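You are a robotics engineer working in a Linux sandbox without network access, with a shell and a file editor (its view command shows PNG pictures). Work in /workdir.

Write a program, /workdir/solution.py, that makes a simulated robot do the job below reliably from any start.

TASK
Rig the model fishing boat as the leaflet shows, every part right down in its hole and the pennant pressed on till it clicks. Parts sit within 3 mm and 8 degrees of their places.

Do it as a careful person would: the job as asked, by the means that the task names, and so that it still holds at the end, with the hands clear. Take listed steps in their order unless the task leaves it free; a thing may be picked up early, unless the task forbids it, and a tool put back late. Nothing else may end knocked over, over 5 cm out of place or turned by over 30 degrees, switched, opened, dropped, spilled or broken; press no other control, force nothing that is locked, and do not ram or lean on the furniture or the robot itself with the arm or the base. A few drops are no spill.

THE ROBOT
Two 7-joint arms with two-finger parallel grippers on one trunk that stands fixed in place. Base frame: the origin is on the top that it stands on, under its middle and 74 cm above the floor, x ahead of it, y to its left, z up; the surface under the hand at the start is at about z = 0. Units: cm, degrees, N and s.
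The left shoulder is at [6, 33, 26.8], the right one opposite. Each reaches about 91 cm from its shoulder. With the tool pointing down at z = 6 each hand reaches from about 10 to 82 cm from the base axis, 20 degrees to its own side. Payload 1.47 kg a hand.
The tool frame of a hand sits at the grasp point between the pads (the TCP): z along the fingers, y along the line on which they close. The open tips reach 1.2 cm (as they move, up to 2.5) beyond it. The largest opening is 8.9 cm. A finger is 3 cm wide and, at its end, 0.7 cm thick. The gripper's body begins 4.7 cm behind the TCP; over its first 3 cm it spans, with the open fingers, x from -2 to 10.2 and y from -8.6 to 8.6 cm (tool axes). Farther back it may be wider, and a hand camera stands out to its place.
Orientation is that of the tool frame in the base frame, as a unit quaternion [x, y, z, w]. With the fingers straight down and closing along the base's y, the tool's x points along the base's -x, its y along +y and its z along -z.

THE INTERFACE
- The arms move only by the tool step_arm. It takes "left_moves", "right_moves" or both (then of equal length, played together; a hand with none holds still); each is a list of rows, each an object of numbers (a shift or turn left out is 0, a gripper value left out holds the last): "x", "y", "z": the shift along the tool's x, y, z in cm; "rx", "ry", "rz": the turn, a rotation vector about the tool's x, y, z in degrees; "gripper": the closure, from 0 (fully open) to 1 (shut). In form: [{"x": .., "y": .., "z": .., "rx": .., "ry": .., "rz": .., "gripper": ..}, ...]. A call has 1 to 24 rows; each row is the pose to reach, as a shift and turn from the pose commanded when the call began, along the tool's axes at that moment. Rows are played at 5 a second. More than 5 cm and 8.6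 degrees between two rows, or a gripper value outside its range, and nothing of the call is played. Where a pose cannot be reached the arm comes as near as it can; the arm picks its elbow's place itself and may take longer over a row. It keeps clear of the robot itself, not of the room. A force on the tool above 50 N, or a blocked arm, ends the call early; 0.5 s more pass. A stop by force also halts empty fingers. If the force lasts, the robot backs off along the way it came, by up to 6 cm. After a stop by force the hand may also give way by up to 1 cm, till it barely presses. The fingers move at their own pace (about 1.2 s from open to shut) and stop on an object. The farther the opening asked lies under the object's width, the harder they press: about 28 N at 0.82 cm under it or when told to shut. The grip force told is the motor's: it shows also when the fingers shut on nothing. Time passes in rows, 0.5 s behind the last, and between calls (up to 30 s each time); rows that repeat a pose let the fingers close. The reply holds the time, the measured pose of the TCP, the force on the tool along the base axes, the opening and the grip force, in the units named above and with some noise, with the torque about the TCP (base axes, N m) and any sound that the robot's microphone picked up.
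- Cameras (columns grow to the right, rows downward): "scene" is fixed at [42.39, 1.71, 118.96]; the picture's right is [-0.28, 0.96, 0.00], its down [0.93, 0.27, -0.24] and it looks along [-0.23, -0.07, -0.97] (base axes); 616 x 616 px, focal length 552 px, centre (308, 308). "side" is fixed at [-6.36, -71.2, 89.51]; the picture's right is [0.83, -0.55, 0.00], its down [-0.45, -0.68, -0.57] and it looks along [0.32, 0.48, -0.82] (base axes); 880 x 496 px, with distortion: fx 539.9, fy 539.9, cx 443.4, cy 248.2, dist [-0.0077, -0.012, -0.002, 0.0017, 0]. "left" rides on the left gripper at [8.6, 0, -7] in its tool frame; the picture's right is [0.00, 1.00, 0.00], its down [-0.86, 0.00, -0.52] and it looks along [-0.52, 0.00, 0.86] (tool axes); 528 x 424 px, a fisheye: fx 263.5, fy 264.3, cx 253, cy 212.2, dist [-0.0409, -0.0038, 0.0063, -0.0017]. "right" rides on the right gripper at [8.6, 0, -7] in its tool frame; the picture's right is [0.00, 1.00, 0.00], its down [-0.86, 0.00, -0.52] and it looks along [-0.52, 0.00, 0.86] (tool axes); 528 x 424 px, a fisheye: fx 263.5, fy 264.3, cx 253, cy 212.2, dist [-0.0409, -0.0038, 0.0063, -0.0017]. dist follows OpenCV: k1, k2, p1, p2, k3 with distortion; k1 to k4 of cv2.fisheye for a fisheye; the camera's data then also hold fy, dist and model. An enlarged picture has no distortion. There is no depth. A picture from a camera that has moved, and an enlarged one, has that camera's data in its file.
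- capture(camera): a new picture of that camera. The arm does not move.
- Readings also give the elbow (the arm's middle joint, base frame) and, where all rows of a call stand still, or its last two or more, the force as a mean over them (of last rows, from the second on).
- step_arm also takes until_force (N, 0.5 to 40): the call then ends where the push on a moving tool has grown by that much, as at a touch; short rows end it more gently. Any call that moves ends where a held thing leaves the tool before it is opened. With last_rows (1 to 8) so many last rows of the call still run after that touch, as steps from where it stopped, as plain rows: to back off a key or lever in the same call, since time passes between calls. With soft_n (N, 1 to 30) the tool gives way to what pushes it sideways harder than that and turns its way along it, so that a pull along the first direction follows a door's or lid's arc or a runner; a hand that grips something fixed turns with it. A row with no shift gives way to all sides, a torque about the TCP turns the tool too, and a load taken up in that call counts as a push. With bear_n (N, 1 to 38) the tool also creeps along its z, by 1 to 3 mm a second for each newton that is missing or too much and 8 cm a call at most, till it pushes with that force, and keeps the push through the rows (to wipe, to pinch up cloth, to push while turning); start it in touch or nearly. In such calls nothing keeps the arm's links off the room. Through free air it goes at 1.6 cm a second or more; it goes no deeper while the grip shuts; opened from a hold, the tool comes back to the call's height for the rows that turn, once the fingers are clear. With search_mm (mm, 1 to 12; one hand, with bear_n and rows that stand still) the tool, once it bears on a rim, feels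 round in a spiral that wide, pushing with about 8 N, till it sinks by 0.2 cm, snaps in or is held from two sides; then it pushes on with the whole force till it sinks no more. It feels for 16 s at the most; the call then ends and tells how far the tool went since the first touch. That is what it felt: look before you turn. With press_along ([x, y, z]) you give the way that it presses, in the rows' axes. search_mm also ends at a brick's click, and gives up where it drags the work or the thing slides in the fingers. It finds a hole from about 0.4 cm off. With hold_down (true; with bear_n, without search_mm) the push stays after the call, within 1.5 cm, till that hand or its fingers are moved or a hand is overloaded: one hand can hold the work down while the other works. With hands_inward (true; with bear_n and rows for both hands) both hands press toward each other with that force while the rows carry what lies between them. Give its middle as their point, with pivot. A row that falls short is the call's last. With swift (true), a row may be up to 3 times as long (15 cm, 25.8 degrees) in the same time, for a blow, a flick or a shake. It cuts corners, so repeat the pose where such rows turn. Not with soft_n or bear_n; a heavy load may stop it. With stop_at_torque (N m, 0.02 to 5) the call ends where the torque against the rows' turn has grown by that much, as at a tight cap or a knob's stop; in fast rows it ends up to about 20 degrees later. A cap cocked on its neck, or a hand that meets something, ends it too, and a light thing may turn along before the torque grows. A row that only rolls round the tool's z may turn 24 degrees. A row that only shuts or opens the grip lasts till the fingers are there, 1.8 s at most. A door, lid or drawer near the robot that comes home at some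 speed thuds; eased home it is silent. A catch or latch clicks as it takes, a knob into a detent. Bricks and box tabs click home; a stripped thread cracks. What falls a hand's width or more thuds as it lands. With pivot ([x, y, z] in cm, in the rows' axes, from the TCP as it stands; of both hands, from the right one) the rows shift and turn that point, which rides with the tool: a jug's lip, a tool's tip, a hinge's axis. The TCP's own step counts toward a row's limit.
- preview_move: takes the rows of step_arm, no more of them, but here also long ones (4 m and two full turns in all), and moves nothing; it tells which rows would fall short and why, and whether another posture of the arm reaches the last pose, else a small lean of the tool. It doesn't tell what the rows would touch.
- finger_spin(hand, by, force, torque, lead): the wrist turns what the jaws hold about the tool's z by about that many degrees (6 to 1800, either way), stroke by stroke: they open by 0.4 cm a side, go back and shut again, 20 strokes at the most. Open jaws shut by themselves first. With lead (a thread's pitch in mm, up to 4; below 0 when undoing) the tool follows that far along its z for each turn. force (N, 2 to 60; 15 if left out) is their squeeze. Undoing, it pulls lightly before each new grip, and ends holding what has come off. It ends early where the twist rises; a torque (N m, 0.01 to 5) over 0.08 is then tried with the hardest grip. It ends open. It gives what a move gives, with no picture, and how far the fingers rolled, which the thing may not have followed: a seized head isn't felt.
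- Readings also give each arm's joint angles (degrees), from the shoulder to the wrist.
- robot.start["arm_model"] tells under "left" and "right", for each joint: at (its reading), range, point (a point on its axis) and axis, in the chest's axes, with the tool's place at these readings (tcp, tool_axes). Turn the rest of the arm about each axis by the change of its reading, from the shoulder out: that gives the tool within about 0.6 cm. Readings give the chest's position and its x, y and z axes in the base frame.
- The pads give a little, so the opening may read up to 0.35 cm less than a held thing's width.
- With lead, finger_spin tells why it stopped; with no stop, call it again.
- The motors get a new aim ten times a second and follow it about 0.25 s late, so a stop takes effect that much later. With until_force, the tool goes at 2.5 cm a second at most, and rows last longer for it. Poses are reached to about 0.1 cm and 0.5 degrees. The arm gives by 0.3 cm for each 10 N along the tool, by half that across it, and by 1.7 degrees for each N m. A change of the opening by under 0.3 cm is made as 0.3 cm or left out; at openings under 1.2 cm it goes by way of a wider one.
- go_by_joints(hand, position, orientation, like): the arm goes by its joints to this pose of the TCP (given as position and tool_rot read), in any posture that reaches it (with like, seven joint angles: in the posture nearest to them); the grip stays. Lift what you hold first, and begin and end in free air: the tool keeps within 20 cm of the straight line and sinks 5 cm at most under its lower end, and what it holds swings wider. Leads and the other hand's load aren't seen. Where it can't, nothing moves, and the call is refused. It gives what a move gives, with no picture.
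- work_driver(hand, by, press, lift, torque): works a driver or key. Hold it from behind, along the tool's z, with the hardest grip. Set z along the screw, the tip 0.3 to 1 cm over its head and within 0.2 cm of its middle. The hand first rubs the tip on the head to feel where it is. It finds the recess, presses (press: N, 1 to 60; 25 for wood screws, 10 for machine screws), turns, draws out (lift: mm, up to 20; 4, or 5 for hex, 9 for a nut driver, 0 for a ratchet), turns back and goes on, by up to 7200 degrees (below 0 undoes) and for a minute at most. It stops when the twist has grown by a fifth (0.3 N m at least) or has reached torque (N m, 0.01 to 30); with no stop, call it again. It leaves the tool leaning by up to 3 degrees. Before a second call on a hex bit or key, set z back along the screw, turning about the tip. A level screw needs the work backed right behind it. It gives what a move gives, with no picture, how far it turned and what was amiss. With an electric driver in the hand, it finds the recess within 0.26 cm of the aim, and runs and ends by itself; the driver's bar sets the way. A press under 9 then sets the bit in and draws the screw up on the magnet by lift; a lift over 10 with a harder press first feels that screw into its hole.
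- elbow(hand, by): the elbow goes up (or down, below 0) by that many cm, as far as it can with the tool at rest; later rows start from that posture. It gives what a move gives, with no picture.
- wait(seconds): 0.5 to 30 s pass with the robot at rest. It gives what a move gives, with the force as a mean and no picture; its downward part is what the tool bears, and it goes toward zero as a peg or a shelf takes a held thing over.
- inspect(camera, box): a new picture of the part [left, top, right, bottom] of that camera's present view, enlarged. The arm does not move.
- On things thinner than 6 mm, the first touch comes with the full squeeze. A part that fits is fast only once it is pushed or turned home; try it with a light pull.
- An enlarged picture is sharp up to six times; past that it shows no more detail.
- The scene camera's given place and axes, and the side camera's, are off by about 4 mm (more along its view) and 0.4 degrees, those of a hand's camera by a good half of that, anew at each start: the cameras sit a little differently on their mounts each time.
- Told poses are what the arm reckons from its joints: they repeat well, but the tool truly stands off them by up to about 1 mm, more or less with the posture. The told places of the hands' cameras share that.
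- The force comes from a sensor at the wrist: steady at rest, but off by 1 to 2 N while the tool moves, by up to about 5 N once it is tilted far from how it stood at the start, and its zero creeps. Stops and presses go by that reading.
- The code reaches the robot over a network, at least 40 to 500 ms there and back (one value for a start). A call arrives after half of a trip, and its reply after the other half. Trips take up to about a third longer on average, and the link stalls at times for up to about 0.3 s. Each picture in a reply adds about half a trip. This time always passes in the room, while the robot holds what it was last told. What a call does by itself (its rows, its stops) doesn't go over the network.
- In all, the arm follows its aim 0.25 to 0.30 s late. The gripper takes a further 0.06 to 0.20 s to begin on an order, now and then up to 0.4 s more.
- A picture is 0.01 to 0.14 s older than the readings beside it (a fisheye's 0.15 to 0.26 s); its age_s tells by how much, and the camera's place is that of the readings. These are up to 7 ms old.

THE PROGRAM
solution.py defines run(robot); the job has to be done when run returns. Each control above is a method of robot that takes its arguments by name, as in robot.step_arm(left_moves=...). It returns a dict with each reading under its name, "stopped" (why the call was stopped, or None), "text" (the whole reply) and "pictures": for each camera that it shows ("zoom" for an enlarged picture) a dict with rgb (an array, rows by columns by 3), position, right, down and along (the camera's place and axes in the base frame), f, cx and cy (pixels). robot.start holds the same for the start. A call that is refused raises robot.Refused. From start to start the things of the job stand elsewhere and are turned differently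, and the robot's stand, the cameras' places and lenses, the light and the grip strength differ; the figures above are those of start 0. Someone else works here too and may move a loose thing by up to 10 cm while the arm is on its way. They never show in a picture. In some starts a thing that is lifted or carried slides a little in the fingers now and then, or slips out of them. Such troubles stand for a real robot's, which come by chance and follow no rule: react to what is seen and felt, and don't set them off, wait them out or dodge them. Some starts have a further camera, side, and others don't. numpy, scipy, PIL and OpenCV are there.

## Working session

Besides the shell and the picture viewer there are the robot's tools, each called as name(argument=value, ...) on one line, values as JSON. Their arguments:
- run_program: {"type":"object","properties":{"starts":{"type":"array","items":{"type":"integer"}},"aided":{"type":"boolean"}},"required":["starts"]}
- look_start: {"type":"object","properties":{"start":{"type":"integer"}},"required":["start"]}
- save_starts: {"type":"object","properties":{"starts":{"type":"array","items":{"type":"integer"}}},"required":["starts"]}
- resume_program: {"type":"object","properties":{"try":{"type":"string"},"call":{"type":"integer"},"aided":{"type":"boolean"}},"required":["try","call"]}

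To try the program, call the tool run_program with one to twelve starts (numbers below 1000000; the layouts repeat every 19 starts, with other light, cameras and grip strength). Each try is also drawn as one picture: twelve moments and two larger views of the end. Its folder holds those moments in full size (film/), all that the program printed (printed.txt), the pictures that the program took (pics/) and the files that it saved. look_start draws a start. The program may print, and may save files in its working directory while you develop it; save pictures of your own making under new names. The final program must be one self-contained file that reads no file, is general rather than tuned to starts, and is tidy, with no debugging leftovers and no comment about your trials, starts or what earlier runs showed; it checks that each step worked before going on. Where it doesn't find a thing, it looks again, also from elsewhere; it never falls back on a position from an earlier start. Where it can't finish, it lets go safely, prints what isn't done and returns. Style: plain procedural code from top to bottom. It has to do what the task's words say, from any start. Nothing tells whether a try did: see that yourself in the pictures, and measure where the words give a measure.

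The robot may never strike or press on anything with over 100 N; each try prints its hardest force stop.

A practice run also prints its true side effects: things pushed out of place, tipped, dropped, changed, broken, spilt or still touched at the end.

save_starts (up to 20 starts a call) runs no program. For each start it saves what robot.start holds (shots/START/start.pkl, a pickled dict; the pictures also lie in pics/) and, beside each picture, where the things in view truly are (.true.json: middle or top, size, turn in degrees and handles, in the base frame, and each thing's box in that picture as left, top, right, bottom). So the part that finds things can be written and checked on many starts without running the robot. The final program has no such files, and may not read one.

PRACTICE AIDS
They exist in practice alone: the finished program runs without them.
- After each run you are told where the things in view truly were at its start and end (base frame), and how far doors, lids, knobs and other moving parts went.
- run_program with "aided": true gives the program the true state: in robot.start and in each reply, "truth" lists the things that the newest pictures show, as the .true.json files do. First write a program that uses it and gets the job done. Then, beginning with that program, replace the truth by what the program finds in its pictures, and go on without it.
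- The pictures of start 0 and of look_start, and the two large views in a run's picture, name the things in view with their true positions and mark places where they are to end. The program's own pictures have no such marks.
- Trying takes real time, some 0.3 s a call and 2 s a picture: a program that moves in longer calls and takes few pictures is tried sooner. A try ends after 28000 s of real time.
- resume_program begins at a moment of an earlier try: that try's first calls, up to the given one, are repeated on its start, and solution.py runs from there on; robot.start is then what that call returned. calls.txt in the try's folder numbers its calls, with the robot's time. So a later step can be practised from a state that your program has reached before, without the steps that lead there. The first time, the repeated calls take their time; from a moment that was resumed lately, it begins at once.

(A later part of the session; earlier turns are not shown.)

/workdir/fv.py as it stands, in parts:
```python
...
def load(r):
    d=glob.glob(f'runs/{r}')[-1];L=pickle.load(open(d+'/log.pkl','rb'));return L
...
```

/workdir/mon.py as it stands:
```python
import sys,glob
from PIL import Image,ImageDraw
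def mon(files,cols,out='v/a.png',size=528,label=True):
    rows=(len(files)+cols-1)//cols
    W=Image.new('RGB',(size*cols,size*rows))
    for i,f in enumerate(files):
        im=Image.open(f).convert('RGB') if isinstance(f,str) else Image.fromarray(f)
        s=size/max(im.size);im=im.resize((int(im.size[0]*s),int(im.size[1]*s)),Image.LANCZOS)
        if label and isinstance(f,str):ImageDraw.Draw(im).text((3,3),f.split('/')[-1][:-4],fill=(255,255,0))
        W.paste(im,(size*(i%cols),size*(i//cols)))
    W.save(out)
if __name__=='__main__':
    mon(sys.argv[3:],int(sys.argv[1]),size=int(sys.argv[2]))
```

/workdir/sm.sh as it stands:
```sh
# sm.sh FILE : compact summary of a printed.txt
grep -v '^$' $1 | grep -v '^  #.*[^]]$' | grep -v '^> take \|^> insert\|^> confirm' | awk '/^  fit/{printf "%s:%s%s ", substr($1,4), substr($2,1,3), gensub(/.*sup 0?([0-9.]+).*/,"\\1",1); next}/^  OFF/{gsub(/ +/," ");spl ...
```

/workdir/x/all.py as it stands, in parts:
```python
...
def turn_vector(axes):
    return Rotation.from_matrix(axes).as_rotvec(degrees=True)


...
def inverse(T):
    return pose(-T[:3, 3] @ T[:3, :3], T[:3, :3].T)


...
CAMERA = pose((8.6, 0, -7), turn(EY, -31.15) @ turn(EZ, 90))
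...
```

```bash
cd /workdir && for s in 4 7 1; do echo == $s; sh sm.sh runs/019_start$s/printed.txt 520 | uniq | head -48; done
```

```text
== 4

> take_stock [2s] 
  search hull [3, 4, 8, 9, 10] [(1.18, [31.5, 1.3, 4.1], 1.0), (0.63, [31.7, -3.6, 4.1], 1.0), (0.46, [23.7, 36.1, 4.1], 1.0)] 
  search fittings_rack [3, 4, 8, 9, 10] [(1.22, [33.9, -32.4, 1.6], 1.0), (0.83, [31.8, 37.4, 1.7], 1.0), (0.8, [27.0, 36.5, 1.6], 1.0)] 
  search sail_rack [3, 4, 8, 9, 10] [(1.15, [31.3, 35.9, 1.2], 1.0), (0.75, [60.8, -66.7, 1.2], 1.0), (0.55, [63.0, -9.6, 1.2], 1.0)] 
  search bottle [3, 4, 8, 9, 10] [(1.08, [30.6, -49.5, 8.2], 1.0), (1.04, [21.8, -49.7, 8.3], 1.0), (0.99, [39.2, -49.7, 8.2], 1.0)] 
  search deckhouse [3, 4, 8, 9, 10] [(1.08, [40.3, -18.7, 1.9], 0.1), (0.68, [60.0, -2.7, 1.9], 0.1), (0.5, [39.7, 103.8, 1.7], 0.1)] 
  search hatch [3, 4, 8, 9, 10] [(1.05, [49.5, -28.1, 1.3], 1.0), (0.38, [73.8, -15.1, 1.8], 0.0), (0.15, [38.7, -7.9, 1.8], 0.0)] 
  search windlass [3, 4, 8, 9, 10] [(0.86, [18.5, -38.9, 1.6], 1.0), (0.64, [57.5, -2.4, 0.7], -0.1), (0.33, [43.5, -23.6, 4.0], 0.6)] 
  search cask [3, 4, 8, 9, 10] [(1.06, [47.4, -43.1, 1.8], 1.0), (0.56, [42.0, -25.3, 0.9], 0.0), (0.55, [57.0, -11.9, 0.9], 0.0)] 
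> install rudder [65s]  PLAN rudder right 3.3 lean 15 15 w 3.4 to [ 32.65 -13.93 8. ] 0:rud.90 1:rud.90 2:rud.84 3:rud.86 4:hul.95 5:rud.81 6:rud.86 7:hul.92 <OFF0.08 0.02 1.28> 8:rud.84 9:rud.87 10:hul.94 <OFF0.03 0.01 1.32> 11:rud.85 12:rud.88 13:hul.93 <OFF0.04 0.09 0.05> 14:hul.87 15:rud.89  SEAT rudder True [-0.02 -0.05 -0.03] [ 0.1 -2.5 0.2] 
> install tiller [150s]  PLAN tiller left 1.5 lean 0 2 w 1.8 to [ 32.82 -16.22 8.89] 16:til.63 17:til.56 18:til.62 19:til.74 20:til.71 21:til.71 22:til.78 23:til.70 24:til.71 25:rud.90 26:til.55 27:til.70 28:til.72 29:til.72 30:til.72 31:til.72 32:til.72 33:rud.87 <OFF-0.04 -0.03 -0.07> 34:rud.70 35:til.76  SEAT tiller True [0.01 0.02 0.09] [-0.7 0.2 0.4] 
> install deckhouse [206s] 
> locate deckhouse [206s] 
  search deckhouse [27] [(1.15, [40.3, -18.6, 1.9], 0.1), (0.64, [54.9, -14.6, 1.7], 0.1), (0.63, [58.2, -19.6, 1.7], 0.1)] 36:dec.90  CLOSER deckhouse True p28 1.29 [ 40.46 -19.34 1.79] [-0. 1. 0.09] 37:dec.20  CLOSER deckhouse True p29 0.5 [ 54.44 -17.04 1.79] [-0. 1. 0.09] 38:dec.30  CLOSER deckhouse True p30 0.66 [ 58.15 -18.39 2.65] [-0.18 0.04 -0.98]  PLAN deckhouse right 3.5 lean 20 51 w 3.6 to [50. -0.57 1.59] 39:dec.91 40:dec.86 
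> set_down right [279s] 41:dec.84 42:dec.85 
> locate deckhouse [295s] 
  search deckhouse [34] [(1.19, [50.1, 0.9, 1.9], 0.1), (0.77, [57.7, 16.0, 1.7], 0.1), (0.75, [61.6, -5.4, 1.7], 0.1)] 43:dec.82  CLOSER deckhouse True p35 1.29 [50.13 0.2 1.79] [0. 1. 0.09] 44:dec.32  CLOSER deckhouse True p36 0.82 [58.61 14.34 1.59] [-1. -0. 0.09] 45:dec.47  CLOSER deckhouse True p37 0.85 [61.22 -5.93 2.6 ] [-0. -0. -1.]  PLAN deckhouse left 2.0 lean 25 60 w 3.6 to [32.02 -5.88 7.81] 46:dec.59 47:dec.62 48:dec.60 49:dec.63 50:dec.68 51:dec.71 52:dec.70 53:dec.70 54:dec.71 
Trouble: the deckhouse has slid in the fingers. 55:dec.64 56:dec.68 57:dec.66 58:dec.66 59:dec.65 60:dec.64 61:dec.66 62:hul.72 63:dec.45 64:dec.53 65:dec.56 66:dec.56 67:dec.56 68:dec.56 69:dec.56 
Trouble: the deckhouse has slid in the fingers. 70:dec.65 71:dec.66 72:dec.66 73:dec.66 74:dec.65 75:dec.66 76:dec.66 77:hul.77 78:dec.59 79:dec.59 80:dec.59 81:dec.59 82:dec.59 83:dec.59 84:dec.59 85:hul.75 <OFF-0. 0.02 0.88> 86:dec.59 87:dec.59 88:dec.59 89:dec.59 90:dec.60 91:dec.59 92:dec.59 93:hul.78 <OFF-0.01 0.03 0.88> 94:dec.56 95:dec.56 96:dec.56 97:dec.56 98:dec.56 99:dec.56 100:dec.56 101:hul.79 <OFF-0.01 0.18 0.9 > 102:dec.58 103:dec.59 104:dec.59 105:dec.59 106:dec.59 107:dec.57 108:dec.59 109:hul.75 <
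> install hatch [470s] 
> locate hatch [470s] 
  search hatch [56] [(0.78, [49.5, -28.2, 1.2], 1.0), (0.45, [62.7, -17.6, 1.7], 0.4), (-0.06, [45.4, -31.8, 1.7], 0.4)] 144:hat.69  CLOSER hatch True p57 0.94 [ 49.56 -28.22 1. ] [-0. 0. 1.]  PLAN hatch right 1.1 lean 15 15 w 4 to [31.4 -0.5 7.97] 145:hat.78 146:hat.57 147:hat.60 148:hat.72 149:hat.71 150:hat.71 151:hat.74 152:hat.73 153:hat.71 154:hul.91 155:hat.46 156:hat.61 157:hat.65 158:hat.65 159:hat.65 160:hat.64 161:hat.65 162:hul.93 <OFF0.04 0.03 0.79> 163:hat.46 164:hat.64 165:hat.66 166:hat.66 167:hat.6
> install cask [569s] 
> locate cask [569s] 
  search cask [68] [(1.01, [47.2, -43.4, 1.8], -1.0), (0.24, [40.6, -36.6, 1.8], -1.0), (0.23, [26.0, -50.4, 1.8], 1.0)] 189:cas.95  CLOSER cask True p69 1.3 [ 47.29 -42.89 1.25] [-0. -0. 1.]  PLAN cask right 0.8 lean 15 15 w 1.87 to [35.39 -2.32 7.81] 190:cas.97 191:cas.94 192:cas.76 193:cas.76 194:hul.92 195:cas.70 196:cas.70 197:cas.71 198:cas.71 199:cas.71 200:cas.69 201:cas.71 202:hul.85 <OFF 0.02 -0.01 0.14> 203:hul.62 204:cas.86  SEAT cask True [-0.16 0.05 -0.08] [ 0.3 -0.3 -0.1] 
> install windlass [624s] 
> locate windlass [624s] 
  search windlass [77] [(0.92, [18.5, -38.8, 1.6], 1.0), (0.4, [31.9, -47.9, 1.8], -0.2), (0.37, [24.1, -50.1, 1.8], -0.2)] 205:win.74  CLOSER windlass True p78 1.2 [ 18.41 -38.82 0.97] [0.02 0.01 1. ]  PLAN windlass right 2.0 lean 1 0 w 3.6 to [30.95 9.1 7.99] 206:win.78 207:win.73 
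  REFUSED go_by_joints it found no way there; nothing moved 
Trouble: the right arm finds no way. 
  REFUSED go_by_joints it found no way there; nothing moved 
Trouble: the right arm finds no way. 
  REFUSED go_by_joints it found no way there; nothing moved 
Trouble: the right arm finds no way. 
  REFUSED go_by_joints it found no way there; nothing moved 
Trouble: the right arm finds no way. 
  REFUSED go_by_joints it found no way there; nothing moved 
Trouble: the right arm finds no way. 
  REFUSED go_by_joints it found no way there; nothing moved 
Trouble: the right arm finds no way. 
  REFUSED go_by_joints it found no way there; nothing moved 
Trouble: the right arm finds no way. 
  REFUSED go_by_joints it found no way there; nothing moved 
Trouble: the right arm finds no way. 
  REFUSED go_by_joints it found no way there; nothing moved 
Trouble: the right arm finds no way. 
  REFUSED go_by_joints it found no way there; nothing moved 
== 7

> take_stock [2s] 
  search hull [3, 4, 8, 9, 10] [(1.26, [24.0, 11.1, 4.1], 1.0), (0.48, [30.6, 47.0, 4.1], 1.0), (0.44, [24.5, 46.9, 4.1], 1.0)] 
  search fittings_rack [3, 4, 8, 9, 10] [(1.19, [30.5, -26.0, 1.6], 1.0), (0.82, [28.5, 48.4, 1.7], 1.0), (0.76, [23.2, 46.7, 1.7], 1.0)] 
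  search sail_rack [3, 4, 8, 9, 10] [(1.22, [27.1, 46.3, 1.2], 1.0), (0.71, [61.9, 4.8, 1.2], 1.0), (0.67, [60.7, -56.3, 1.2], 1.0)] 
  search bottle [3, 4, 8, 9, 10] [(1.17, [30.4, -39.4, 8.2], 1.0), (0.98, [39.2, -39.1, 8.2], 1.0), (0.91, [21.7, -39.7, 8.2], 1.0)] 
  search deckhouse [3, 4, 8, 9, 10] [(1.22, [32.5, -11.3, 1.9], 1.0), (0.55, [39.4, 105.1, 1.9], -1.0)] 
  search hatch [3, 4, 8, 9, 10] [(0.9, [47.8, -20.6, 1.2], 1.0), (0.45, [40.8, 42.7, 1.8], 0.0)] 
  search windlass [3, 4, 8, 9, 10] [(0.91, [25.4, -12.8, 1.6], 1.0), (0.45, [18.0, -14.8, 1.6], 0.6)] 
  search cask [3, 4, 8, 9, 10] [(0.89, [17.7, -14.9, 1.8], -1.0), (0.48, [28.2, 52.4, 4.2], -1.0)] 
> install rudder [64s]  PLAN rudder left 3.5 lean 15 15 w 3.4 to [36.86 19.43 8. ] 0:rud.84 1:rud.84 2:rud.90 3:rud.88 4:hul.95 5:rud.86 6:rud.85 7:hul.94 <OFF-0.07 -0. 1.37> 8:rud.88 9:rud.84 10:hul.94 <OFF 0.05 0.04 -0.01> 11:hul.90 12:rud.88  SEAT rudder True [-0.03 -0.01 0.04] [ 0.3 -2.3 -0.1] 
> install tiller [134s]  PLAN tiller left 1.1 lean 0 2 w 1.8 to [38.56 20.71 9.18] 13:til.82 14:til.65 15:til.72 16:til.80 
Trouble: the tiller has slid in the fingers. 17:til.82 18:til.81 19:rud.80 20:til.81 21:til.81 22:rud.81 <OFF-0.04 0. 1.11> <OFF-0.09 0.09 1.09> 23:rud.66 24:til.58  SEAT tiller False [ 0.19 0. -0.28] [-0.2 2.6 -1. ]  PLAN tiller right 0.5 lean 15 13 w 1.8 to [38.6 20.58 9.15] 25:til.50 
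Trouble: the tiller is not where it should be. 
> locate tiller [199s] 
  search tiller [28] [(0.79, [36.5, 20.0, 8.7], -0.0), (0.41, [38.5, 23.0, 0.7], 1.0), (0.29, [54.1, 8.0, 2.9], 0.0)] 26:til.58  CLOSER tiller True p29 0.91 [37.89 21.41 8.03] [ 0. -0. 1.] 27:til.23  CLOSER tiller False p30 0.73 [38.23 20.52 9.16] [ 0.03 -0. 1. ]  PLAN tiller left 2.5 lean 15 17 w 1.8 to [38.6 20.58 9.15] 28:til.54 
Trouble: the tiller is not where it should be. 
> locate tiller [227s] 
  search tiller [32] [(0.59, [33.5, 34.0, 3.1], -0.0), (0.53, [35.5, 18.9, 8.6], -1.0), (0.52, [38.9, 45.7, 0.6], -1.0)] 29:til.43  CLOSER tiller True p33 0.51 [34.89 35.57 3.43] [-0.15 0.99 -0. ] 30:til.48  CLOSER tiller True p34 0.58 [37.12 20.21 9.33] [-0.01 0.1 -1. ] 31:til.45  CLOSER tiller True p35 0.64 [38.35 44.25 1.03] [-0.15 -0.99 0. ] 32:til.23  CLOSER tiller False p36 0.39 [38.6 20.69 9.15] [ 0.03 -0.01 1. ] 
  search hull [37, 38, 39, 40, 41] [(1.19, [24.0, 11.2, 4.1], 1.0), (0.38, [23.1, 112.1, 4.1], 1.0), (0.37, [30.8, 112.7, 4.1], 1.0)] 
  search fittings_rack [37, 38, 39, 40, 41] [(1.24, [30.6, -25.8, 1.6], 1.0), (0.39, [59.8, 4.2, 1.7], 1.0), (0.2, [19.9, 40.6, 1.6], 1.0)] 
  search sail_rack [37, 38, 39, 40, 41] [(1.13, [27.1, 46.3, 1.2], 1.0), (0.49, [61.5, 4.5, 1.2], 1.0), (0.46, [30.6, 42.0, 1.2], 1.0)] 
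  search tiller [37, 38, 39, 40, 41] [(0.77, [36.8, 19.5, 8.7], 0.0), (0.7, [37.5, 106.3, 2.9], 0.0), (0.62, [25.3, -18.6, 3.1], -0.0)] 
  search tiller [42] [(0.75, [35.6, 18.5, 8.6], -1.0), (0.7, [24.3, -17.4, 3.0], -1.0), (0.49, [21.6, -22.6, 0.7], -0.0)] 33:til.54  CLOSER tiller True p43 0.78 [37.36 19.5 9.46] [-0.13 0.04 -0.99] 34:til.31  CLOSER tiller True p44 0.53 [ 22.69 -17.27 3.73] [-0.03 -0. -1. ] 35:til.37  CLOSER tiller False p45 0.55 [38.98 20.64 9.11] [0.03 0.01 1. ] 
  search tiller [46] [(0.72, [35.6, 18.5, 8.6], -1.0), (0.63, [23.6, -18.0, 3.0], -1.0), (0.47, [33.6, 35.4, 3.1], 0.0)] 36:til.55  CLOSER tiller True p47 0.78 [37.37 19.56 9.45] [-0.12 0.01 -0.99] 37:til.35  CLOSER tiller True p48 0.53 [ 25.59 -17.71 3.73] [-0.03 0. -1. ] 38:til.42  CLOSER tiller False p49 0.63 [38.97 20.68 9.11] [0.04 0.01 1. ] 
  search tiller [50] [(0.93, [28.3, 126.9, 2.9], 0.0), (0.92, [24.9, 138.2, 0.6], -1.0), (0.74, [28.0, 146.7, 0.7], 1.0)] 39:til.37  CLOSER tiller True p51 0.65 [ 26.29 130.6 1.03] [-0.15 -0.99 0. ] 40:til.32  CLOSER tiller True p52 0.73 [ 27.14 136.72 1.03] [-0.15 -0.99 0. ] 41:til.54  CLOSER tiller True p53 0.75 [ 27.18 146.18 1.33] [-0.03 -0. -1. ] 
  search hull [54, 55, 56, 57, 58] [(1.19, [23.9, 11.1, 4.1], 1.0), (0.32, [52.3, 4.2, 4.1], 1.0), (0.23, [58.8, -4.4, 4.1], 1.0)] 
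  search fittings_rack [54, 55, 56, 57, 58] [(1.22, [30.6, -25.9, 1.6], 1.0), (0.27, [59.0, 6.5, 1.7], 1.0), (0.2, [38.2, 113.8, 1.6], 1.0)] 
  search sail_rack [54, 55, 56, 57, 58] [(1.14, [27.0, 46.2, 1.2], 1.0), (0.27, [63.4, 4.5, 1.2], 1.0)] 
  search tiller [54, 55, 56, 57, 58] [(0.78, [33.6, 112.9, 0.7], 1.0), (0.56, [31.0, -17.8, 3.1], -0.0), (0.54, [36.1, 19.5, 8.7], 0.0)] 
  search tiller [59] [(0.88, [26.9, 130.1, 2.9], 0.0), (0.86, [28.2, 147.2, 0.6], -1.0), (0.75, [22.5, 144.6, 0.6], -1.0)] 42:til.20  CLOSER tiller True p60 0.6 [ 25.98 131.35 0.9 ] [ 1. 0. -0.] 43:til.35  CLOSER tiller True p61 0.67 [ 26.12 148. 1.33] [-0.03 -0. -1. ] 44:til.29  CLOSER tiller True p62 0.65 [ 21.31 142.83 1.02] [-0.15 -0.99 0. ] 
  search tiller [63] [(0.69, [23.7, -18.0, 3.1], 1.0), (0.65, [37.3, 19.5, 10.9], 0.0), (0.51, [33.7, 35.6, 3.1], 0.0)] 45:til.28  CLOSER tiller True p64 0.58 [ 25.83 -15.84 3.43] [-0.15 -0.99 -0. ] 46:til.56  CLOSER tiller True p65 0.71 [37.35 19.6 9.39] [-0.1 -0.03 -0.99] 47:til.18  CLOSER tiller True p66 0.26 [31.81 34.58 3.43] [-0.15 0.99 0. ] 48:til.35  CLOSER tiller False p67 0.57 [38.54 20.36 9.13] [ 0.04 -0.01 1. ] 
  search tiller [68] [(0.37, [37.8, -18.4, 0.7], 0.0), (0.27, [22.8, -20.5, 0.7], 0.0), (0.16, [17.8, -15.3, 2.9], -0.0)] 
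  search hull [69, 70, 71, 72, 73] [(1.15, [23.8, 11.2, 4.1], 1.0), (0.62, [27.4, 13.7, 4.1], 1.0), (0.32, [60.5, -1.7, 4.1], 1.0)] 
  search fittings_rack [69, 70, 71, 72, 73] [(1.19, [30.6, -25.8, 1.6], 1.0), (0.34, [59.9, 2.7, 1.7], 1.0), (0.3, [59.0, 13.9, 1.6], 1.0)] 
  search sail_rack [69, 70, 71, 72, 73] [(1.08, [27.0, 46.3, 1.2], 1.0), (0.63, [61.8, 4.6, 1.2], 1.0), (0.33, [30.6, 44.3, 1.2], 1.0)] 
  search tiller [69, 70, 71, 72, 73] [(0.67, [24.5, -18.7, 3.1], -0.0), (0.59, [36.0, 18.6, 8.6], -1.0), (0.52, [37.5, -17.1, 3.1], -0.0)] 
  search tiller [74] [(0.64, [25.6, -17.3, 3.0], -1.0), (0.58, [37.4, -18.3, 0.7], 0.0), (0.54, [36.5, 19.8, 10.9], 0.0)] 49:til.33  CLOSER tiller True p75 0.52 [ 22.61 -17.19 3.73] [-0.03 -0. -1. ] 50:til.45  CLOSER tiller True p76 0.51 [ 35.48 -17.93 1. ] [-0.15 0.99 0.03] 51:til.50  CLOSER tiller True p77 0.73 [37.36 19.64 9.44] [-0.11 -0.03 -0.99] 52:til.33  CLOSER tiller False p78 0.53 [38.5 20.49 9.13] [0.03 0. 1. ] 
  search tiller [79] [(0.33, [33.2, -39.1, 0.7], 0.0), (0.28, [25.4, -31.2, 2.9], -0.0), (0.23, [18.2, -14.9, 2.9], -0.0)] 53:til.19  CLOSER tiller False p80 -0.17 [ 22.86 -20.96 2.4 ] [ 0. -0. 1.] 
  search tiller [81] [(0.61, [33.2, 34.3, 3.1], 0.0), (0.5, [35.5, 19.0, 8.7], 1.0), (0.0, [31.6, 17.2, 0.7], 1.0)] 54:til.46  CLOSER tiller True p82 0.59 [34.89 35.57 3.43] [-0.15 0.99 0. ] 55:til.51  CLOSER tiller True p83 0.56 [37.32 20.77 9.03] [-0.15 -0.99 0. ] 56:til.26  CLOSER tiller False p84 0.37 [38.41 20.63 9.13] [ 0.04 -0.01 1. ] 
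Giving up: the tiller is nowhere to be seen. 
Not done: tiller, deckhouse, hatch, cask, windlass, mizzen, mainsail, jib, pole 1, pole 2, pennant. 
END 618s  
== 1

> take_stock [2s] 
  search hull [3, 4, 8, 9, 10] [(1.22, [29.7, 26.8, 4.1], 1.0), (0.47, [24.7, 60.9, 4.1], 1.0), (0.42, [26.0, -61.9, 4.1], 1.0)] 
  search fittings_rack [3, 4, 8, 9, 10] [(1.26, [37.4, -1.0, 1.6], 1.0), (0.76, [25.5, 59.5, 1.6], 1.0), (0.75, [33.9, -4.3, 1.7], 1.0)] 
  search sail_rack [3, 4, 8, 9, 10] [(1.1, [24.3, 57.8, 1.2], 1.0), (0.59, [24.9, -58.1, 1.2], 1.0), (0.55, [60.7, -67.2, 1.2], 1.0)] 
  search bottle [3, 4, 8, 9, 10] [(0.96, [38.6, -29.1, 8.2], 1.0), (0.95, [30.5, -29.9, 8.3], 1.0), (0.87, [22.1, -29.9, 8.3], 1.0)] 
  search deckhouse [3, 4, 8, 9, 10] [(1.03, [43.5, 9.4, 1.7], 0.1), (0.6, [20.4, 77.0, 1.7], 0.6)] 
  search hatch [3, 4, 8, 9, 10] [(1.01, [39.7, 12.2, 1.2], 1.0), (0.43, [37.2, 54.1, 1.9], 0.4)] 
  search windlass [3, 4, 8, 9, 10] [(0.97, [45.3, -12.1, 1.6], 1.0), (0.5, [36.4, 54.8, 1.6], -1.0), (0.45, [17.9, -15.1, 1.8], -0.2)] 
  search cask [3, 4, 8, 9, 10] [(0.96, [17.9, -15.5, 1.8], 1.0), (0.52, [21.3, 67.1, 1.8], 1.0)] 
> install rudder [67s]  PLAN rudder left 3.7 lean 15 15 w 3.4 to [15.01 22.6 8. ] 0:rud.84 1:rud.77 2:rud.51 3:rud.91 
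Trouble: the rudder has slid in the fingers. 4:rud.92 5:rud.92 6:hul.96 7:rud.89 8:rud.92 9:hul.82 <OFF-0.05 0.01 1.16> 10:rud.87 11:rud.88 12:hul.81 <OFF-0.03 0.03 -0.08> 13:hul.87 14:rud.87  SEAT rudder True [-0. 0.01 0.05] [ 0.1 -2.4 -0. ] 
> install tiller [141s]  PLAN tiller right 2.3 lean 15 13 w 1.8 to [13. 22.24 9.07] 15:til.58 16:til.36 
Trouble: the tiller is not where it should be. 
> locate tiller [164s] 
  search tiller [22] [(0.8, [38.5, 0.5, 3.1], -0.0), (0.3, [31.5, -5.6, 2.9], -0.0), (0.22, [41.5, 12.3, 0.7], 1.0)] 17:til.82  CLOSER tiller True p23 1.09 [38.13 2.4 3.73] [-0.03 0. -1. ] 18:til.13  CLOSER tiller False p24 -0.22 [30.31 4.81 2.4 ] [ 0.01 -0. 1. ] 
Trouble: no grip reaches the tiller. 
Giving up: the tiller would not go in. 
Not done: tiller, deckhouse, hatch, cask, windlass, mizzen, mainsail, jib, pole 1, pole 2, pennant. 
END 536s  
```

```bash
cd /workdir && cat fm.py lg.py; python3 fm.py 3 520 19.4/17:0,1 19.4/26 19.1/16:0,1 19.7/24:0 && echo ok
```

```text
# fm.py cols size RUN:spec ...   (spec = fit[:i,j] or pN; RUN may be omitted to repeat)
from fv import *
ims=[]
for a in sys.argv[3:]:
    if '/' in a: r,a=a.split('/');L=load(r if '_' in r or 'sim' in r else r.split('.')[0].zfill(3)+'_*t'+r.split('.')[1])
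    if a[0]=='p': ims.append(over(picture(L,int(a[1:])),None,r+' '+a));continue
    k,_,sel=a.partition(':');k=int(k);V=views(L,k)
    for v in (V if not sel else [V[int(j)] for j in sel.split(',')]): ims.append(over(v,L['fits'][k]['R'],f"{r} fit{k} p{v['id']}"))
mon(ims,int(sys.argv[1]),size=int(sys.argv[2]))
import pickle,sys
from mon import mon
import cv2
def load(r): return pickle.load(open(f'runs/{r}/log.pkl','rb'))
if __name__=='__main__':
    L=load(sys.argv[1]);ims=[]
    for i in eval(sys.argv[4]):
        im=L[i]['pic']['rgb'].copy()
        if len(sys.argv)>5: im=im[::-1,::-1].copy()
        cv2.putText(im,f"{i} {L[i]['tag']}",(4,18),0,.6,(255,255,0),2);ims.append(im)
    mon(ims,int(sys.argv[2]),size=int(sys.argv[3]))
ok
```

View /workdir/v/a.png

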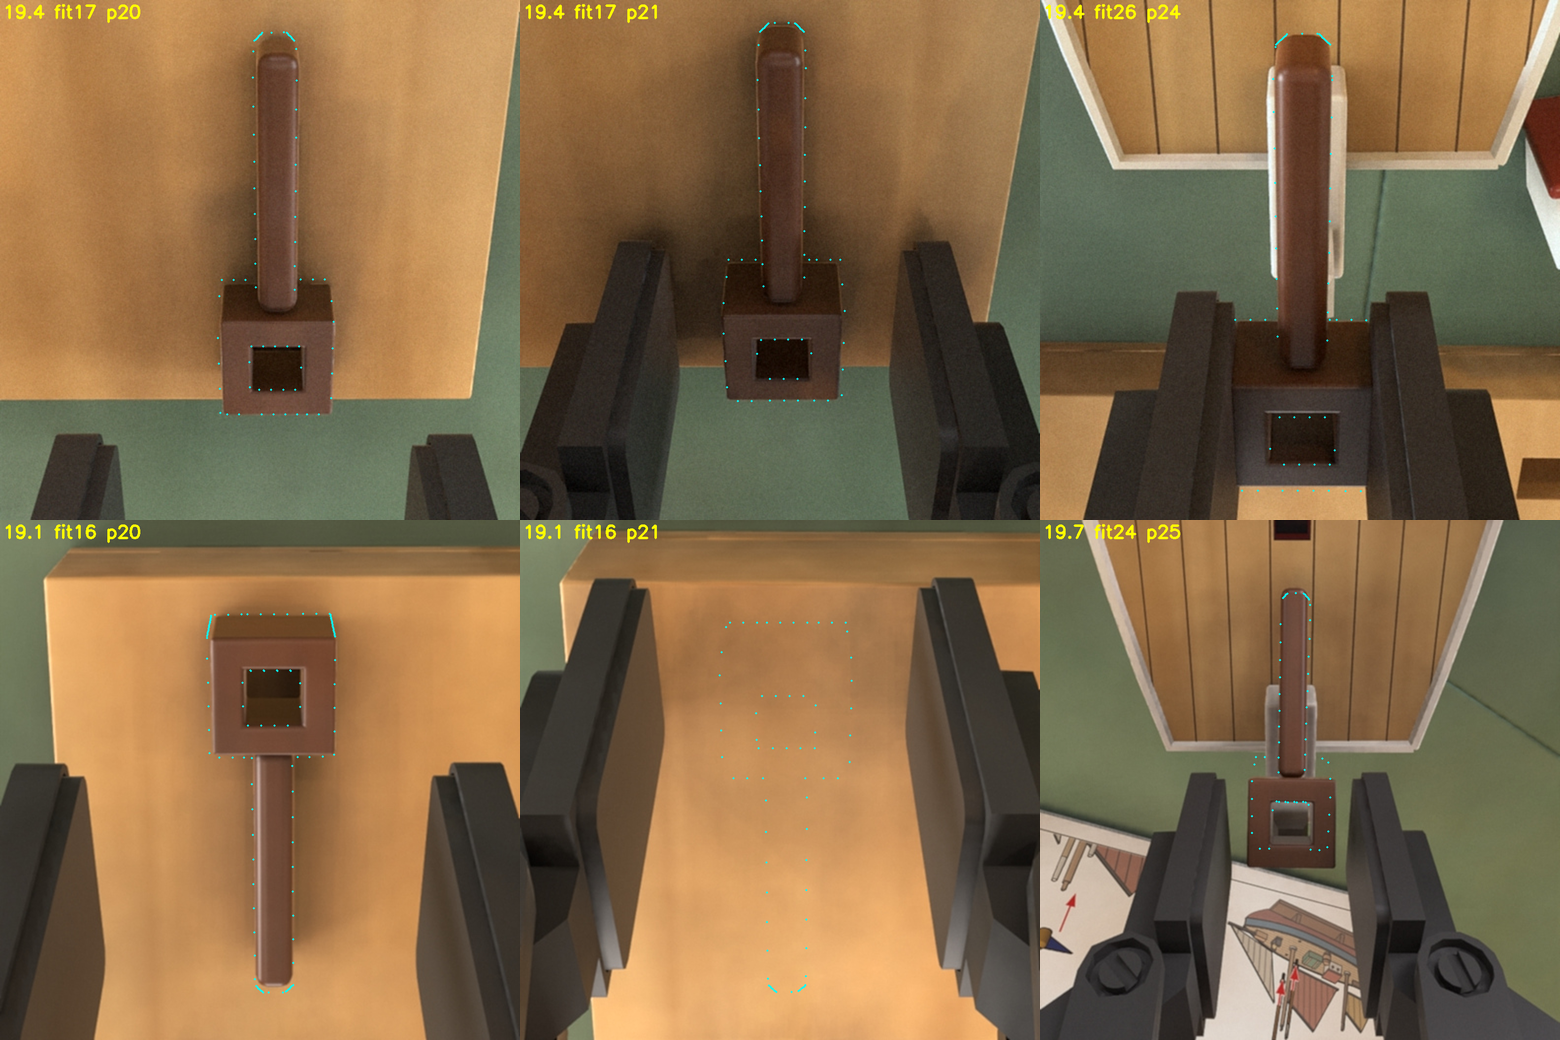

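```bash
cd /workdir && cat fv.py dev.py bu.py x/b3.py; python3 - <<'E'
from fv import *
for s in (4,7,1):
  for r in (12,13,17,19):
    try:L=load(f'0{r}_start{s}')
    except Exception as e: continue
    o={}
    for p in L['raw']:
        if 'hand' in p:o[p['hand']]=inverse(CAMERA)@inverse(p['tool'])@p['camera']
    print(s,r,*[(h,o[h][:3,3].round(3).tolist(),turn_vector(o[h][:3,:3]).round(2).tolist()) for h in sorted(o)])
E
python3 fm.py 3 520 19.4/146:0,1 19.4/161 19.4/47:0,1 19.4/84
```

```text
from dev import *
import sys
def load(r):
    d=glob.glob(f'runs/{r}')[-1];L=pickle.load(open(d+'/log.pkl','rb'));return L
def picture(L,i):
    p=dict(L['raw'][i]);rgb=cv2.imdecode(p['jpg'],1)[...,::-1].copy()
    smooth = cv2.GaussianBlur(rgb.astype(np.float32), (0, 0), 1.0)
    slopes = np.array([cv2.Sobel(smooth, -1, 1, 0), cv2.Sobel(smooth, -1, 0, 1)]) / 8
    return dict(p,rgb=rgb,smooth=smooth,slopes=slopes,distances=[])
def views(L,k):
    F=L['fits'][k];return [dict(picture(L,i),body=SHAPES[kind(F['name'])],screens=s) for i,s in F['views']]
def over(v,T,tag='',z=2):
    im=cv2.resize(v['rgb'],None,fx=z,fy=z,interpolation=cv2.INTER_CUBIC)
    if T is not None:
      for u in project(v,apply(T,outline(v,T)[0])): cv2.circle(im,tuple(np.round(u*z+(z-1)/2).astype(int).tolist()),2,(0,255,255),-1)
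    cv2.putText(im,tag,(6,36),0,1.2,(255,255,0),3);return im
def state(L,call):
    k=max(c for c in L['states'] if c<=call);P,N=pickle.loads(L['states'][k]);places.clear();places.update(P);now.clear();now.update(N,refusals=[])
if __name__=='__main__':
    L=load(sys.argv[1]);ims=[]
    for a in sys.argv[4:]:
        if a[0]=='p': ims.append(over(picture(L,int(a[1:])),None,a));continue
        k,_,sel=a.partition(':');k=int(k);V=views(L,k)
        for v in (V if not sel else [V[int(j)] for j in sel.split(',')]): ims.append(over(v,L['fits'][k]['R'],f"fit{k} p{v['id']}"))
    mon(ims,int(sys.argv[2]),size=int(sys.argv[3]))
import os,glob,pickle,time,json
os.environ['OMP_NUM_THREADS']='1'
def source(): return ''.join(open(f).read() for f in sorted(glob.glob('/workdir/src/*.py')))
open('/workdir/x/all.py','w').write(source())
exec(compile(source(),'/workdir/x/all.py','exec'))
np.set_printoptions(precision=2,suppress=True,linewidth=200)
from mon import mon
from sv import log
from tr import things
NAMES={'model boat hull':'hull','red mainsail':'mainsail','white jib':'jib','yellow mizzen sail':'mizzen','fishing pole':'pole','deckhouse':'deckhouse','hatch cover':'hatch','windlass':'windlass','little cask':'cask','rudder':'rudder','tiller':'tiller','blue pennant':'pennant'}
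class Fake:
    class Refused(Exception):pass
    def __init__(s,l): s.start=pickle.load(open(f'/workdir/shots/{l}/start.pkl','rb'))
def truth(l):
    o={}
    for t in things(l):
        n=NAMES.get(t['name'])
        if n and n!='pole' and t['tilt']<10:
            R=turn(EZ,t['yaw']);o[n]=pose(t['centre']-R@SHAPES[n]['middle'],R)
    o['hull'][2,3]=8
    o['sail_rack']=o['rudder']@inverse(SLOTS['rudder'][1]);o['fittings_rack']=o['tiller']@inverse(SLOTS['tiller'][1])
    for r in('sail_rack','fittings_rack'):o[r][2,3]=2.4
    for n,(r,T) in SLOTS.items():
        if n not in FITTINGS:o[n]=o[r]@T
    return o
def pic(e):
    now[e['hand']]['width']=e['width'];p=read_picture(e['hand'],e['pic']);p['rgb']=e['pic']['rgb'];p['tag']=e['tag'];return p
def draw(p,items,crop=False,bodies=None):
    im=cv2.resize(p['rgb'],None,fx=2,fy=2,interpolation=cv2.INTER_CUBIC);us=[]
    for n,T in items.items():
        b=bodies[n] if bodies else SHAPES[kind(n)]
        for u in project(p,apply(T,outline(dict(p,body=b,screens={} if bodies else screens(p,n)),T)[0])):
            cv2.circle(im,tuple(np.round(u*2+.5).astype(int).tolist()),1,(0,255,255),-1);us.append(u*2)
    if crop and len(us):
        us=np.array(us);c=(us.min(0)+us.max(0))/2;r=min(528,int(np.ptp(us,axis=0).max()/2+25));c=np.clip(c,r,1056-r).astype(int)
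        im=im[c[1]-r:c[1]+r,c[0]-r:c[0]+r]
    return im
def pair(w):
    F=pose((0,w/2,tip_reach(w)));return shape(*[(c,apply(T,p)) for T in(F,pose(axes=turn(EZ,180))@F) for c,p in SHAPES['finger']['solids']],*SHAPES['palm']['solids'])
def cal(L):
    for h in HANDS:
        E=[e for e in L if e['tag']=='cal' and e['hand']==h];P=[pic(e) for e in E];T0=P[0]['tool']
        B=[pair(e['width']) for e in E]
        for p in P:p['camera']=T0@CAMERA
        T,s=refine([dict(p,body=b,screens={}) for p,b in zip(P,B)],T0,T0@CAMERA,np.array([.25,.25,.5,.004,.004,.004]),reaches=(60,40,25,15,8,5,3))
        now[h]['camera']=inverse(T)@T0@CAMERA
    return [draw(p,{'f':T},bodies={'f':b}) for p,b in zip(P,B)]
# bundle adjustment of model dimensions over logged fits
from fv import *
def groups(name,runs,least=.45,most=14):
    G=[]
    for r in runs:
        for d in sorted(glob.glob(f'runs/{r}')):
            if not os.path.exists(d+'/log.pkl'):continue
            L=pickle.load(open(d+'/log.pkl','rb'));seen=[]
            for k in reversed(range(len(L['fits']))):
                F=L['fits'][k];ids={i for i,_ in F['views']}
                if kind(F['name'])==name and F['s']>least and not any(ids<=s for s in seen):
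                    seen.append(ids);G.append(dict(L=dict(raw={i:L['raw'][i] for i in ids},fits={k:F}),k=k,T=F['R'],tag=d[5:8]+d[13:]+f' {k}',rest=F['play'][3]<.005))
    G=[G[i] for i in np.unique(np.linspace(0,len(G)-1,most).astype(int))]
    for g in G:g['views']=views(g['L'],g['k'])
    return G
def bundle(G,make,par,sig=.1,reaches=(8,6,4,3,3,2)):
    keys=list(par);p0=np.array([par[k] for k in keys],float);p=p0.copy();n=len(p)
    C=lambda p:np.vstack([c for _,c in make(**dict(zip(keys,p)))])
    for g in G:g['T0']=g['T'];g['c']=np.zeros(6)
    for reach in reaches:
        body=shape(*make(**dict(zip(keys,p))));dC=np.array([(C(p+1e-4*e)-C(p))/1e-4 for e in np.eye(n)]);E=body['corners'][body['ends']];D=E[:,1]-E[:,0]
        J=[];r=[];w=[];prior=[np.full(n,sig)]
        for gi,g in enumerate(G):
            T=g['T'];prior.append([.5,.5,g.get('tight',.5)]+([.005,.005,.1] if g['rest'] else [.1,.1,.1]))
            for v in g['views']:
                v['body']=body;pts,nor,_=outline(v,T,80)
                if len(pts)<10:continue
                t=(((pts[:,None]-E[:,0])*D).sum(2)/((D*D).sum(1)+1e-12)).clip(0,1);e=np.linalg.norm(E[:,0]+t[...,None]*D-pts[:,None],axis=2).argmin(1);t=t[np.arange(len(e)),e][:,None]
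                dP=dC[:,body['ends'][e,0]]*(1-t)+dC[:,body['ends'][e,1]]*t
                W=apply(T,pts);off,clear=nearest_edges(v,project(v,W),nor,reach);seen=apply(inverse(v['camera']),W)
                pull=(np.column_stack([nor,-(nor*seen[:,:2]).sum(1)/seen[:,2]])*(v['f']/seen[:,2:]))@v['camera'][:3,:3].T
                j=np.zeros((len(pts),n+6*len(G)));j[:,:n]=np.einsum('knj,nj->nk',dP,pull@T[:3,:3]);j[:,n+6*gi:n+6*gi+6]=np.hstack([pull,np.cross(W-T[:3,3],pull)])
                J.append(j);r.append(off);w.append(clear)
        J=np.vstack(J);r=np.concatenate(r);w=np.concatenate(w);P=1/np.concatenate(prior)**2;x0=np.concatenate([p-p0]+[g['c'] for g in G]);x=0*x0
        for _ in range(6):
            m=r-J@x;W=w/(1+(m/max(reach/3,.8))**2)/4;x=np.linalg.solve(J.T*W@J+np.diag(P),J.T*W@r-P*x0)
        p=p+x[:n]
        for gi,g in enumerate(G):c=x[n+6*gi:n+6*gi+6];g['c']+=c;g['T']=pose(g['T'][:3,3]+c[:3],twist(c)[:3,:3]@g['T'][:3,:3])
    print(len(G),'groups; within 1px',np.mean(w*(abs(m)<1)).round(2),'clear',w.mean().round(2),{k:round(float(v),3) for k,v in zip(keys,p)})
    return dict(zip(keys,p))
def show(G,k=3):return [over(g['views'][-1],g['T'],g['tag']) for g in G[::max(1,len(G)//k)][:k]]
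def peg1(x,y,length,c=.1,at=(0,0,0)):
    return np.vstack([box(x,y,(0,length-c*np.sign(length))),box(x-.2,y-.2,(length,length))[::2]])+at
import sys;sys.path.insert(0,'.')
from bu import *
R=['013*','017*'];ims=[]
def rod2(start,end,radius,sides,ph):
    along=unit(np.subtract(end,start));across=unit(np.cross(along,EZ));axes=np.array([across,np.cross(along,across),along]).T@turn(EZ,ph)
    return lathe([(radius,0),(radius,np.linalg.norm(np.subtract(end,start)))],start,axes,sides)
for ph in (0,30):
  G=groups('hull',R,.9,26)
  def hull(r,z,x0,x1,**h):
    X=np.linspace(-16.5,16.5,13);X[0]=x0;X[-1]=x1;P=[(x,y,z) for x,y in zip(X,h.values())];P=P+[(x,-y,z) for x,y,z in P[::-1]]
    return [("white",rod2(a,b,r,6,ph)) for a,b in zip(P,P[1:]+P[:1])]+[("any",deck_plan(0.25,-.5,0))]+DECK_HOLES
  half=(3.25, 3.93, 4.52, 4.98, 5.28, 5.46, 5.5, 5.39, 5.02, 4.35, 3.36, 1.95, 0.25)
  bundle(G,hull,dict(r=.18,z=.02,x0=-16.5,x1=16.5,**{f'h{i}':h for i,h in enumerate(half)}))
R=['017*']
def fixed(name):
    G=groups(name,R,.6,40)
    return [g for g in G if g['L']['fits'][g['k']]['play'][0]!=.5 or 1]
G=groups('pole',R,.6,24);bundle(G,lambda cr,ch,r0,r1,r2,r3,H0,H,pl,pr:(("wood", collar(cr, ch)), ("wood", lathe([(r0, 0.1), (r1, H0)])),("white", lathe([(r2, H0), (r3, H)])), ("wood", lathe([(pr,0),(pr,.1-pl),(pr-.1,-pl)]))),dict(cr=.54,ch=.4,r0=.4,r1=.34,r2=.335,r3=.285,H0=14,H=16.5,pl=1.8,pr=.3));ims+=show(G,2)
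G=groups('mizzen',R,.6,24);bundle(G,lambda cr,ch,r0,r1,H,pl,pw,sp,th:(("white", collar(cr, ch)), ("brown", lathe([(r0, 0.1), (r1, H)])),("brown", peg1(pw, pw, -pl)), *gaff_rig("yellow", 4.4, (-7.5, 4.8), 9, (-4.6, 12.2), -7.8, sp)),dict(cr=.75,ch=.5,r0=.385,r1=.315,H=13.5,pl=1.8,pw=.8,sp=.2,th=.2));ims+=show(G,2)
G=groups('mainsail',R,.6,24);bundle(G,lambda cr,ch,r0,r1,H,pl,pw,sp,pr,ph:(("white", collar(cr, ch)), ("brown", lathe([(r0, 0.1), (r1, H)])),("brown", peg1(pw, pw, -pl)),("brown", lathe([(pr, 18), (pr, ph-.2), (pr-.1, ph)])), *gaff_rig("red", 4.6, (-12.2, 5), 12.3, (-7.55, 16.6), -12.5, sp)),dict(cr=.85,ch=.5,r0=.485,r1=.415,H=18.3,pl=1.8,pw=1,sp=.24,pr=.25,ph=19.5));ims+=show(G,2)
G=groups('pennant',R,.7,24);bundle(G,lambda r,h,r1,H,t,L:(("yellow", lathe([(r, 0), (r, h), (r1, H)])),("blue", plate([(-L, 1), (-0.5, 0.28), (-0.5, 1.72)], t))),dict(r=.645,h=1.55,r1=.3,H=1.95,t=.16,L=3.6));ims+=show(G,2)
G=groups('jib',R,.6,24)
for g in G:
    F=g['L']['fits'][g['k']]
    if F['play'][0]==.5:g['T']=g['views'][0]['tool']@pose((.05,0,7.44),turn(EX,180))
    elif F['play'][0]==.4:g['T']=pose(np.r_[F['R'][:2,3],2.4],F['R'][:3,:3])
    g['rest']=True;g['tight']=.05
G=[g for g in G if g['L']['fits'][g['k']]['play'][0]>.3]
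bundle(G,lambda X,Y,Z,b,r,pl,pw,t,L:(("brown", box(X, Y, (0, Z), b)), ("brown", peg1(2, pw, -pl)),("brown", rod((0, 0, 0.68), (L, 0, 1.05), r)),("white", plate([(-3.56, 3.32), (-6.21, 14.42), (7.62, 1.15)], t))),dict(X=3,Y=1.4,Z=1.3,b=.06,r=.29,pl=1.8,pw=.8,t=.2,L=8.2));ims+=show(G,2)
mon(ims,5,size=340)
4 12 ('left', [0.039, -0.041, -0.18], [-0.07, -0.0, -0.02]) ('right', [0.201, 0.106, 0.11], [-0.05, -0.04, -0.15])
4 13 ('left', [0.043, -0.042, -0.181], [-0.08, -0.0, -0.01]) ('right', [0.196, 0.108, 0.108], [-0.04, -0.02, -0.16])
4 17 ('left', [0.035, -0.041, -0.18], [-0.07, 0.01, -0.03]) ('right', [0.199, 0.108, 0.109], [-0.04, -0.03, -0.15])
4 19 ('left', [0.062, -0.045, -0.177], [-0.06, -0.08, 0.01]) ('right', [0.243, 0.1, 0.111], [-0.05, -0.19, -0.05])
7 12 ('left', [-0.044, 0.037, 0.305], [-0.06, -0.09, 0.13]) ('right', [-0.09, -0.128, 0.351], [0.05, 0.1, 0.08])
7 13 ('left', [-0.043, 0.037, 0.289], [-0.05, -0.09, 0.13]) ('right', [-0.092, -0.13, 0.351], [0.04, 0.1, 0.09])
7 17 ('left', [-0.041, 0.04, 0.303], [-0.04, -0.1, 0.13]) ('right', [-0.095, -0.129, 0.353], [0.04, 0.12, 0.09])
7 19 ('left', [-0.032, 0.04, 0.303], [-0.03, -0.14, 0.15]) ('right', [-0.103, -0.121, 0.349], [0.12, 0.14, 0.06])
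1 12 ('left', [-0.048, 0.039, -0.083], [-0.04, 0.01, 0.0]) ('right', [0.11, -0.052, 0.252], [0.04, -0.12, 0.13])
1 17 ('left', [-0.047, 0.04, -0.082], [-0.04, 0.01, 0.01]) ('right', [0.115, -0.047, 0.254], [0.07, -0.14, 0.13])
1 19 ('left', [-0.054, 0.038, -0.083], [-0.03, 0.02, -0.02]) ('right', [0.123, -0.051, 0.255], [0.07, -0.17, 0.16])
```

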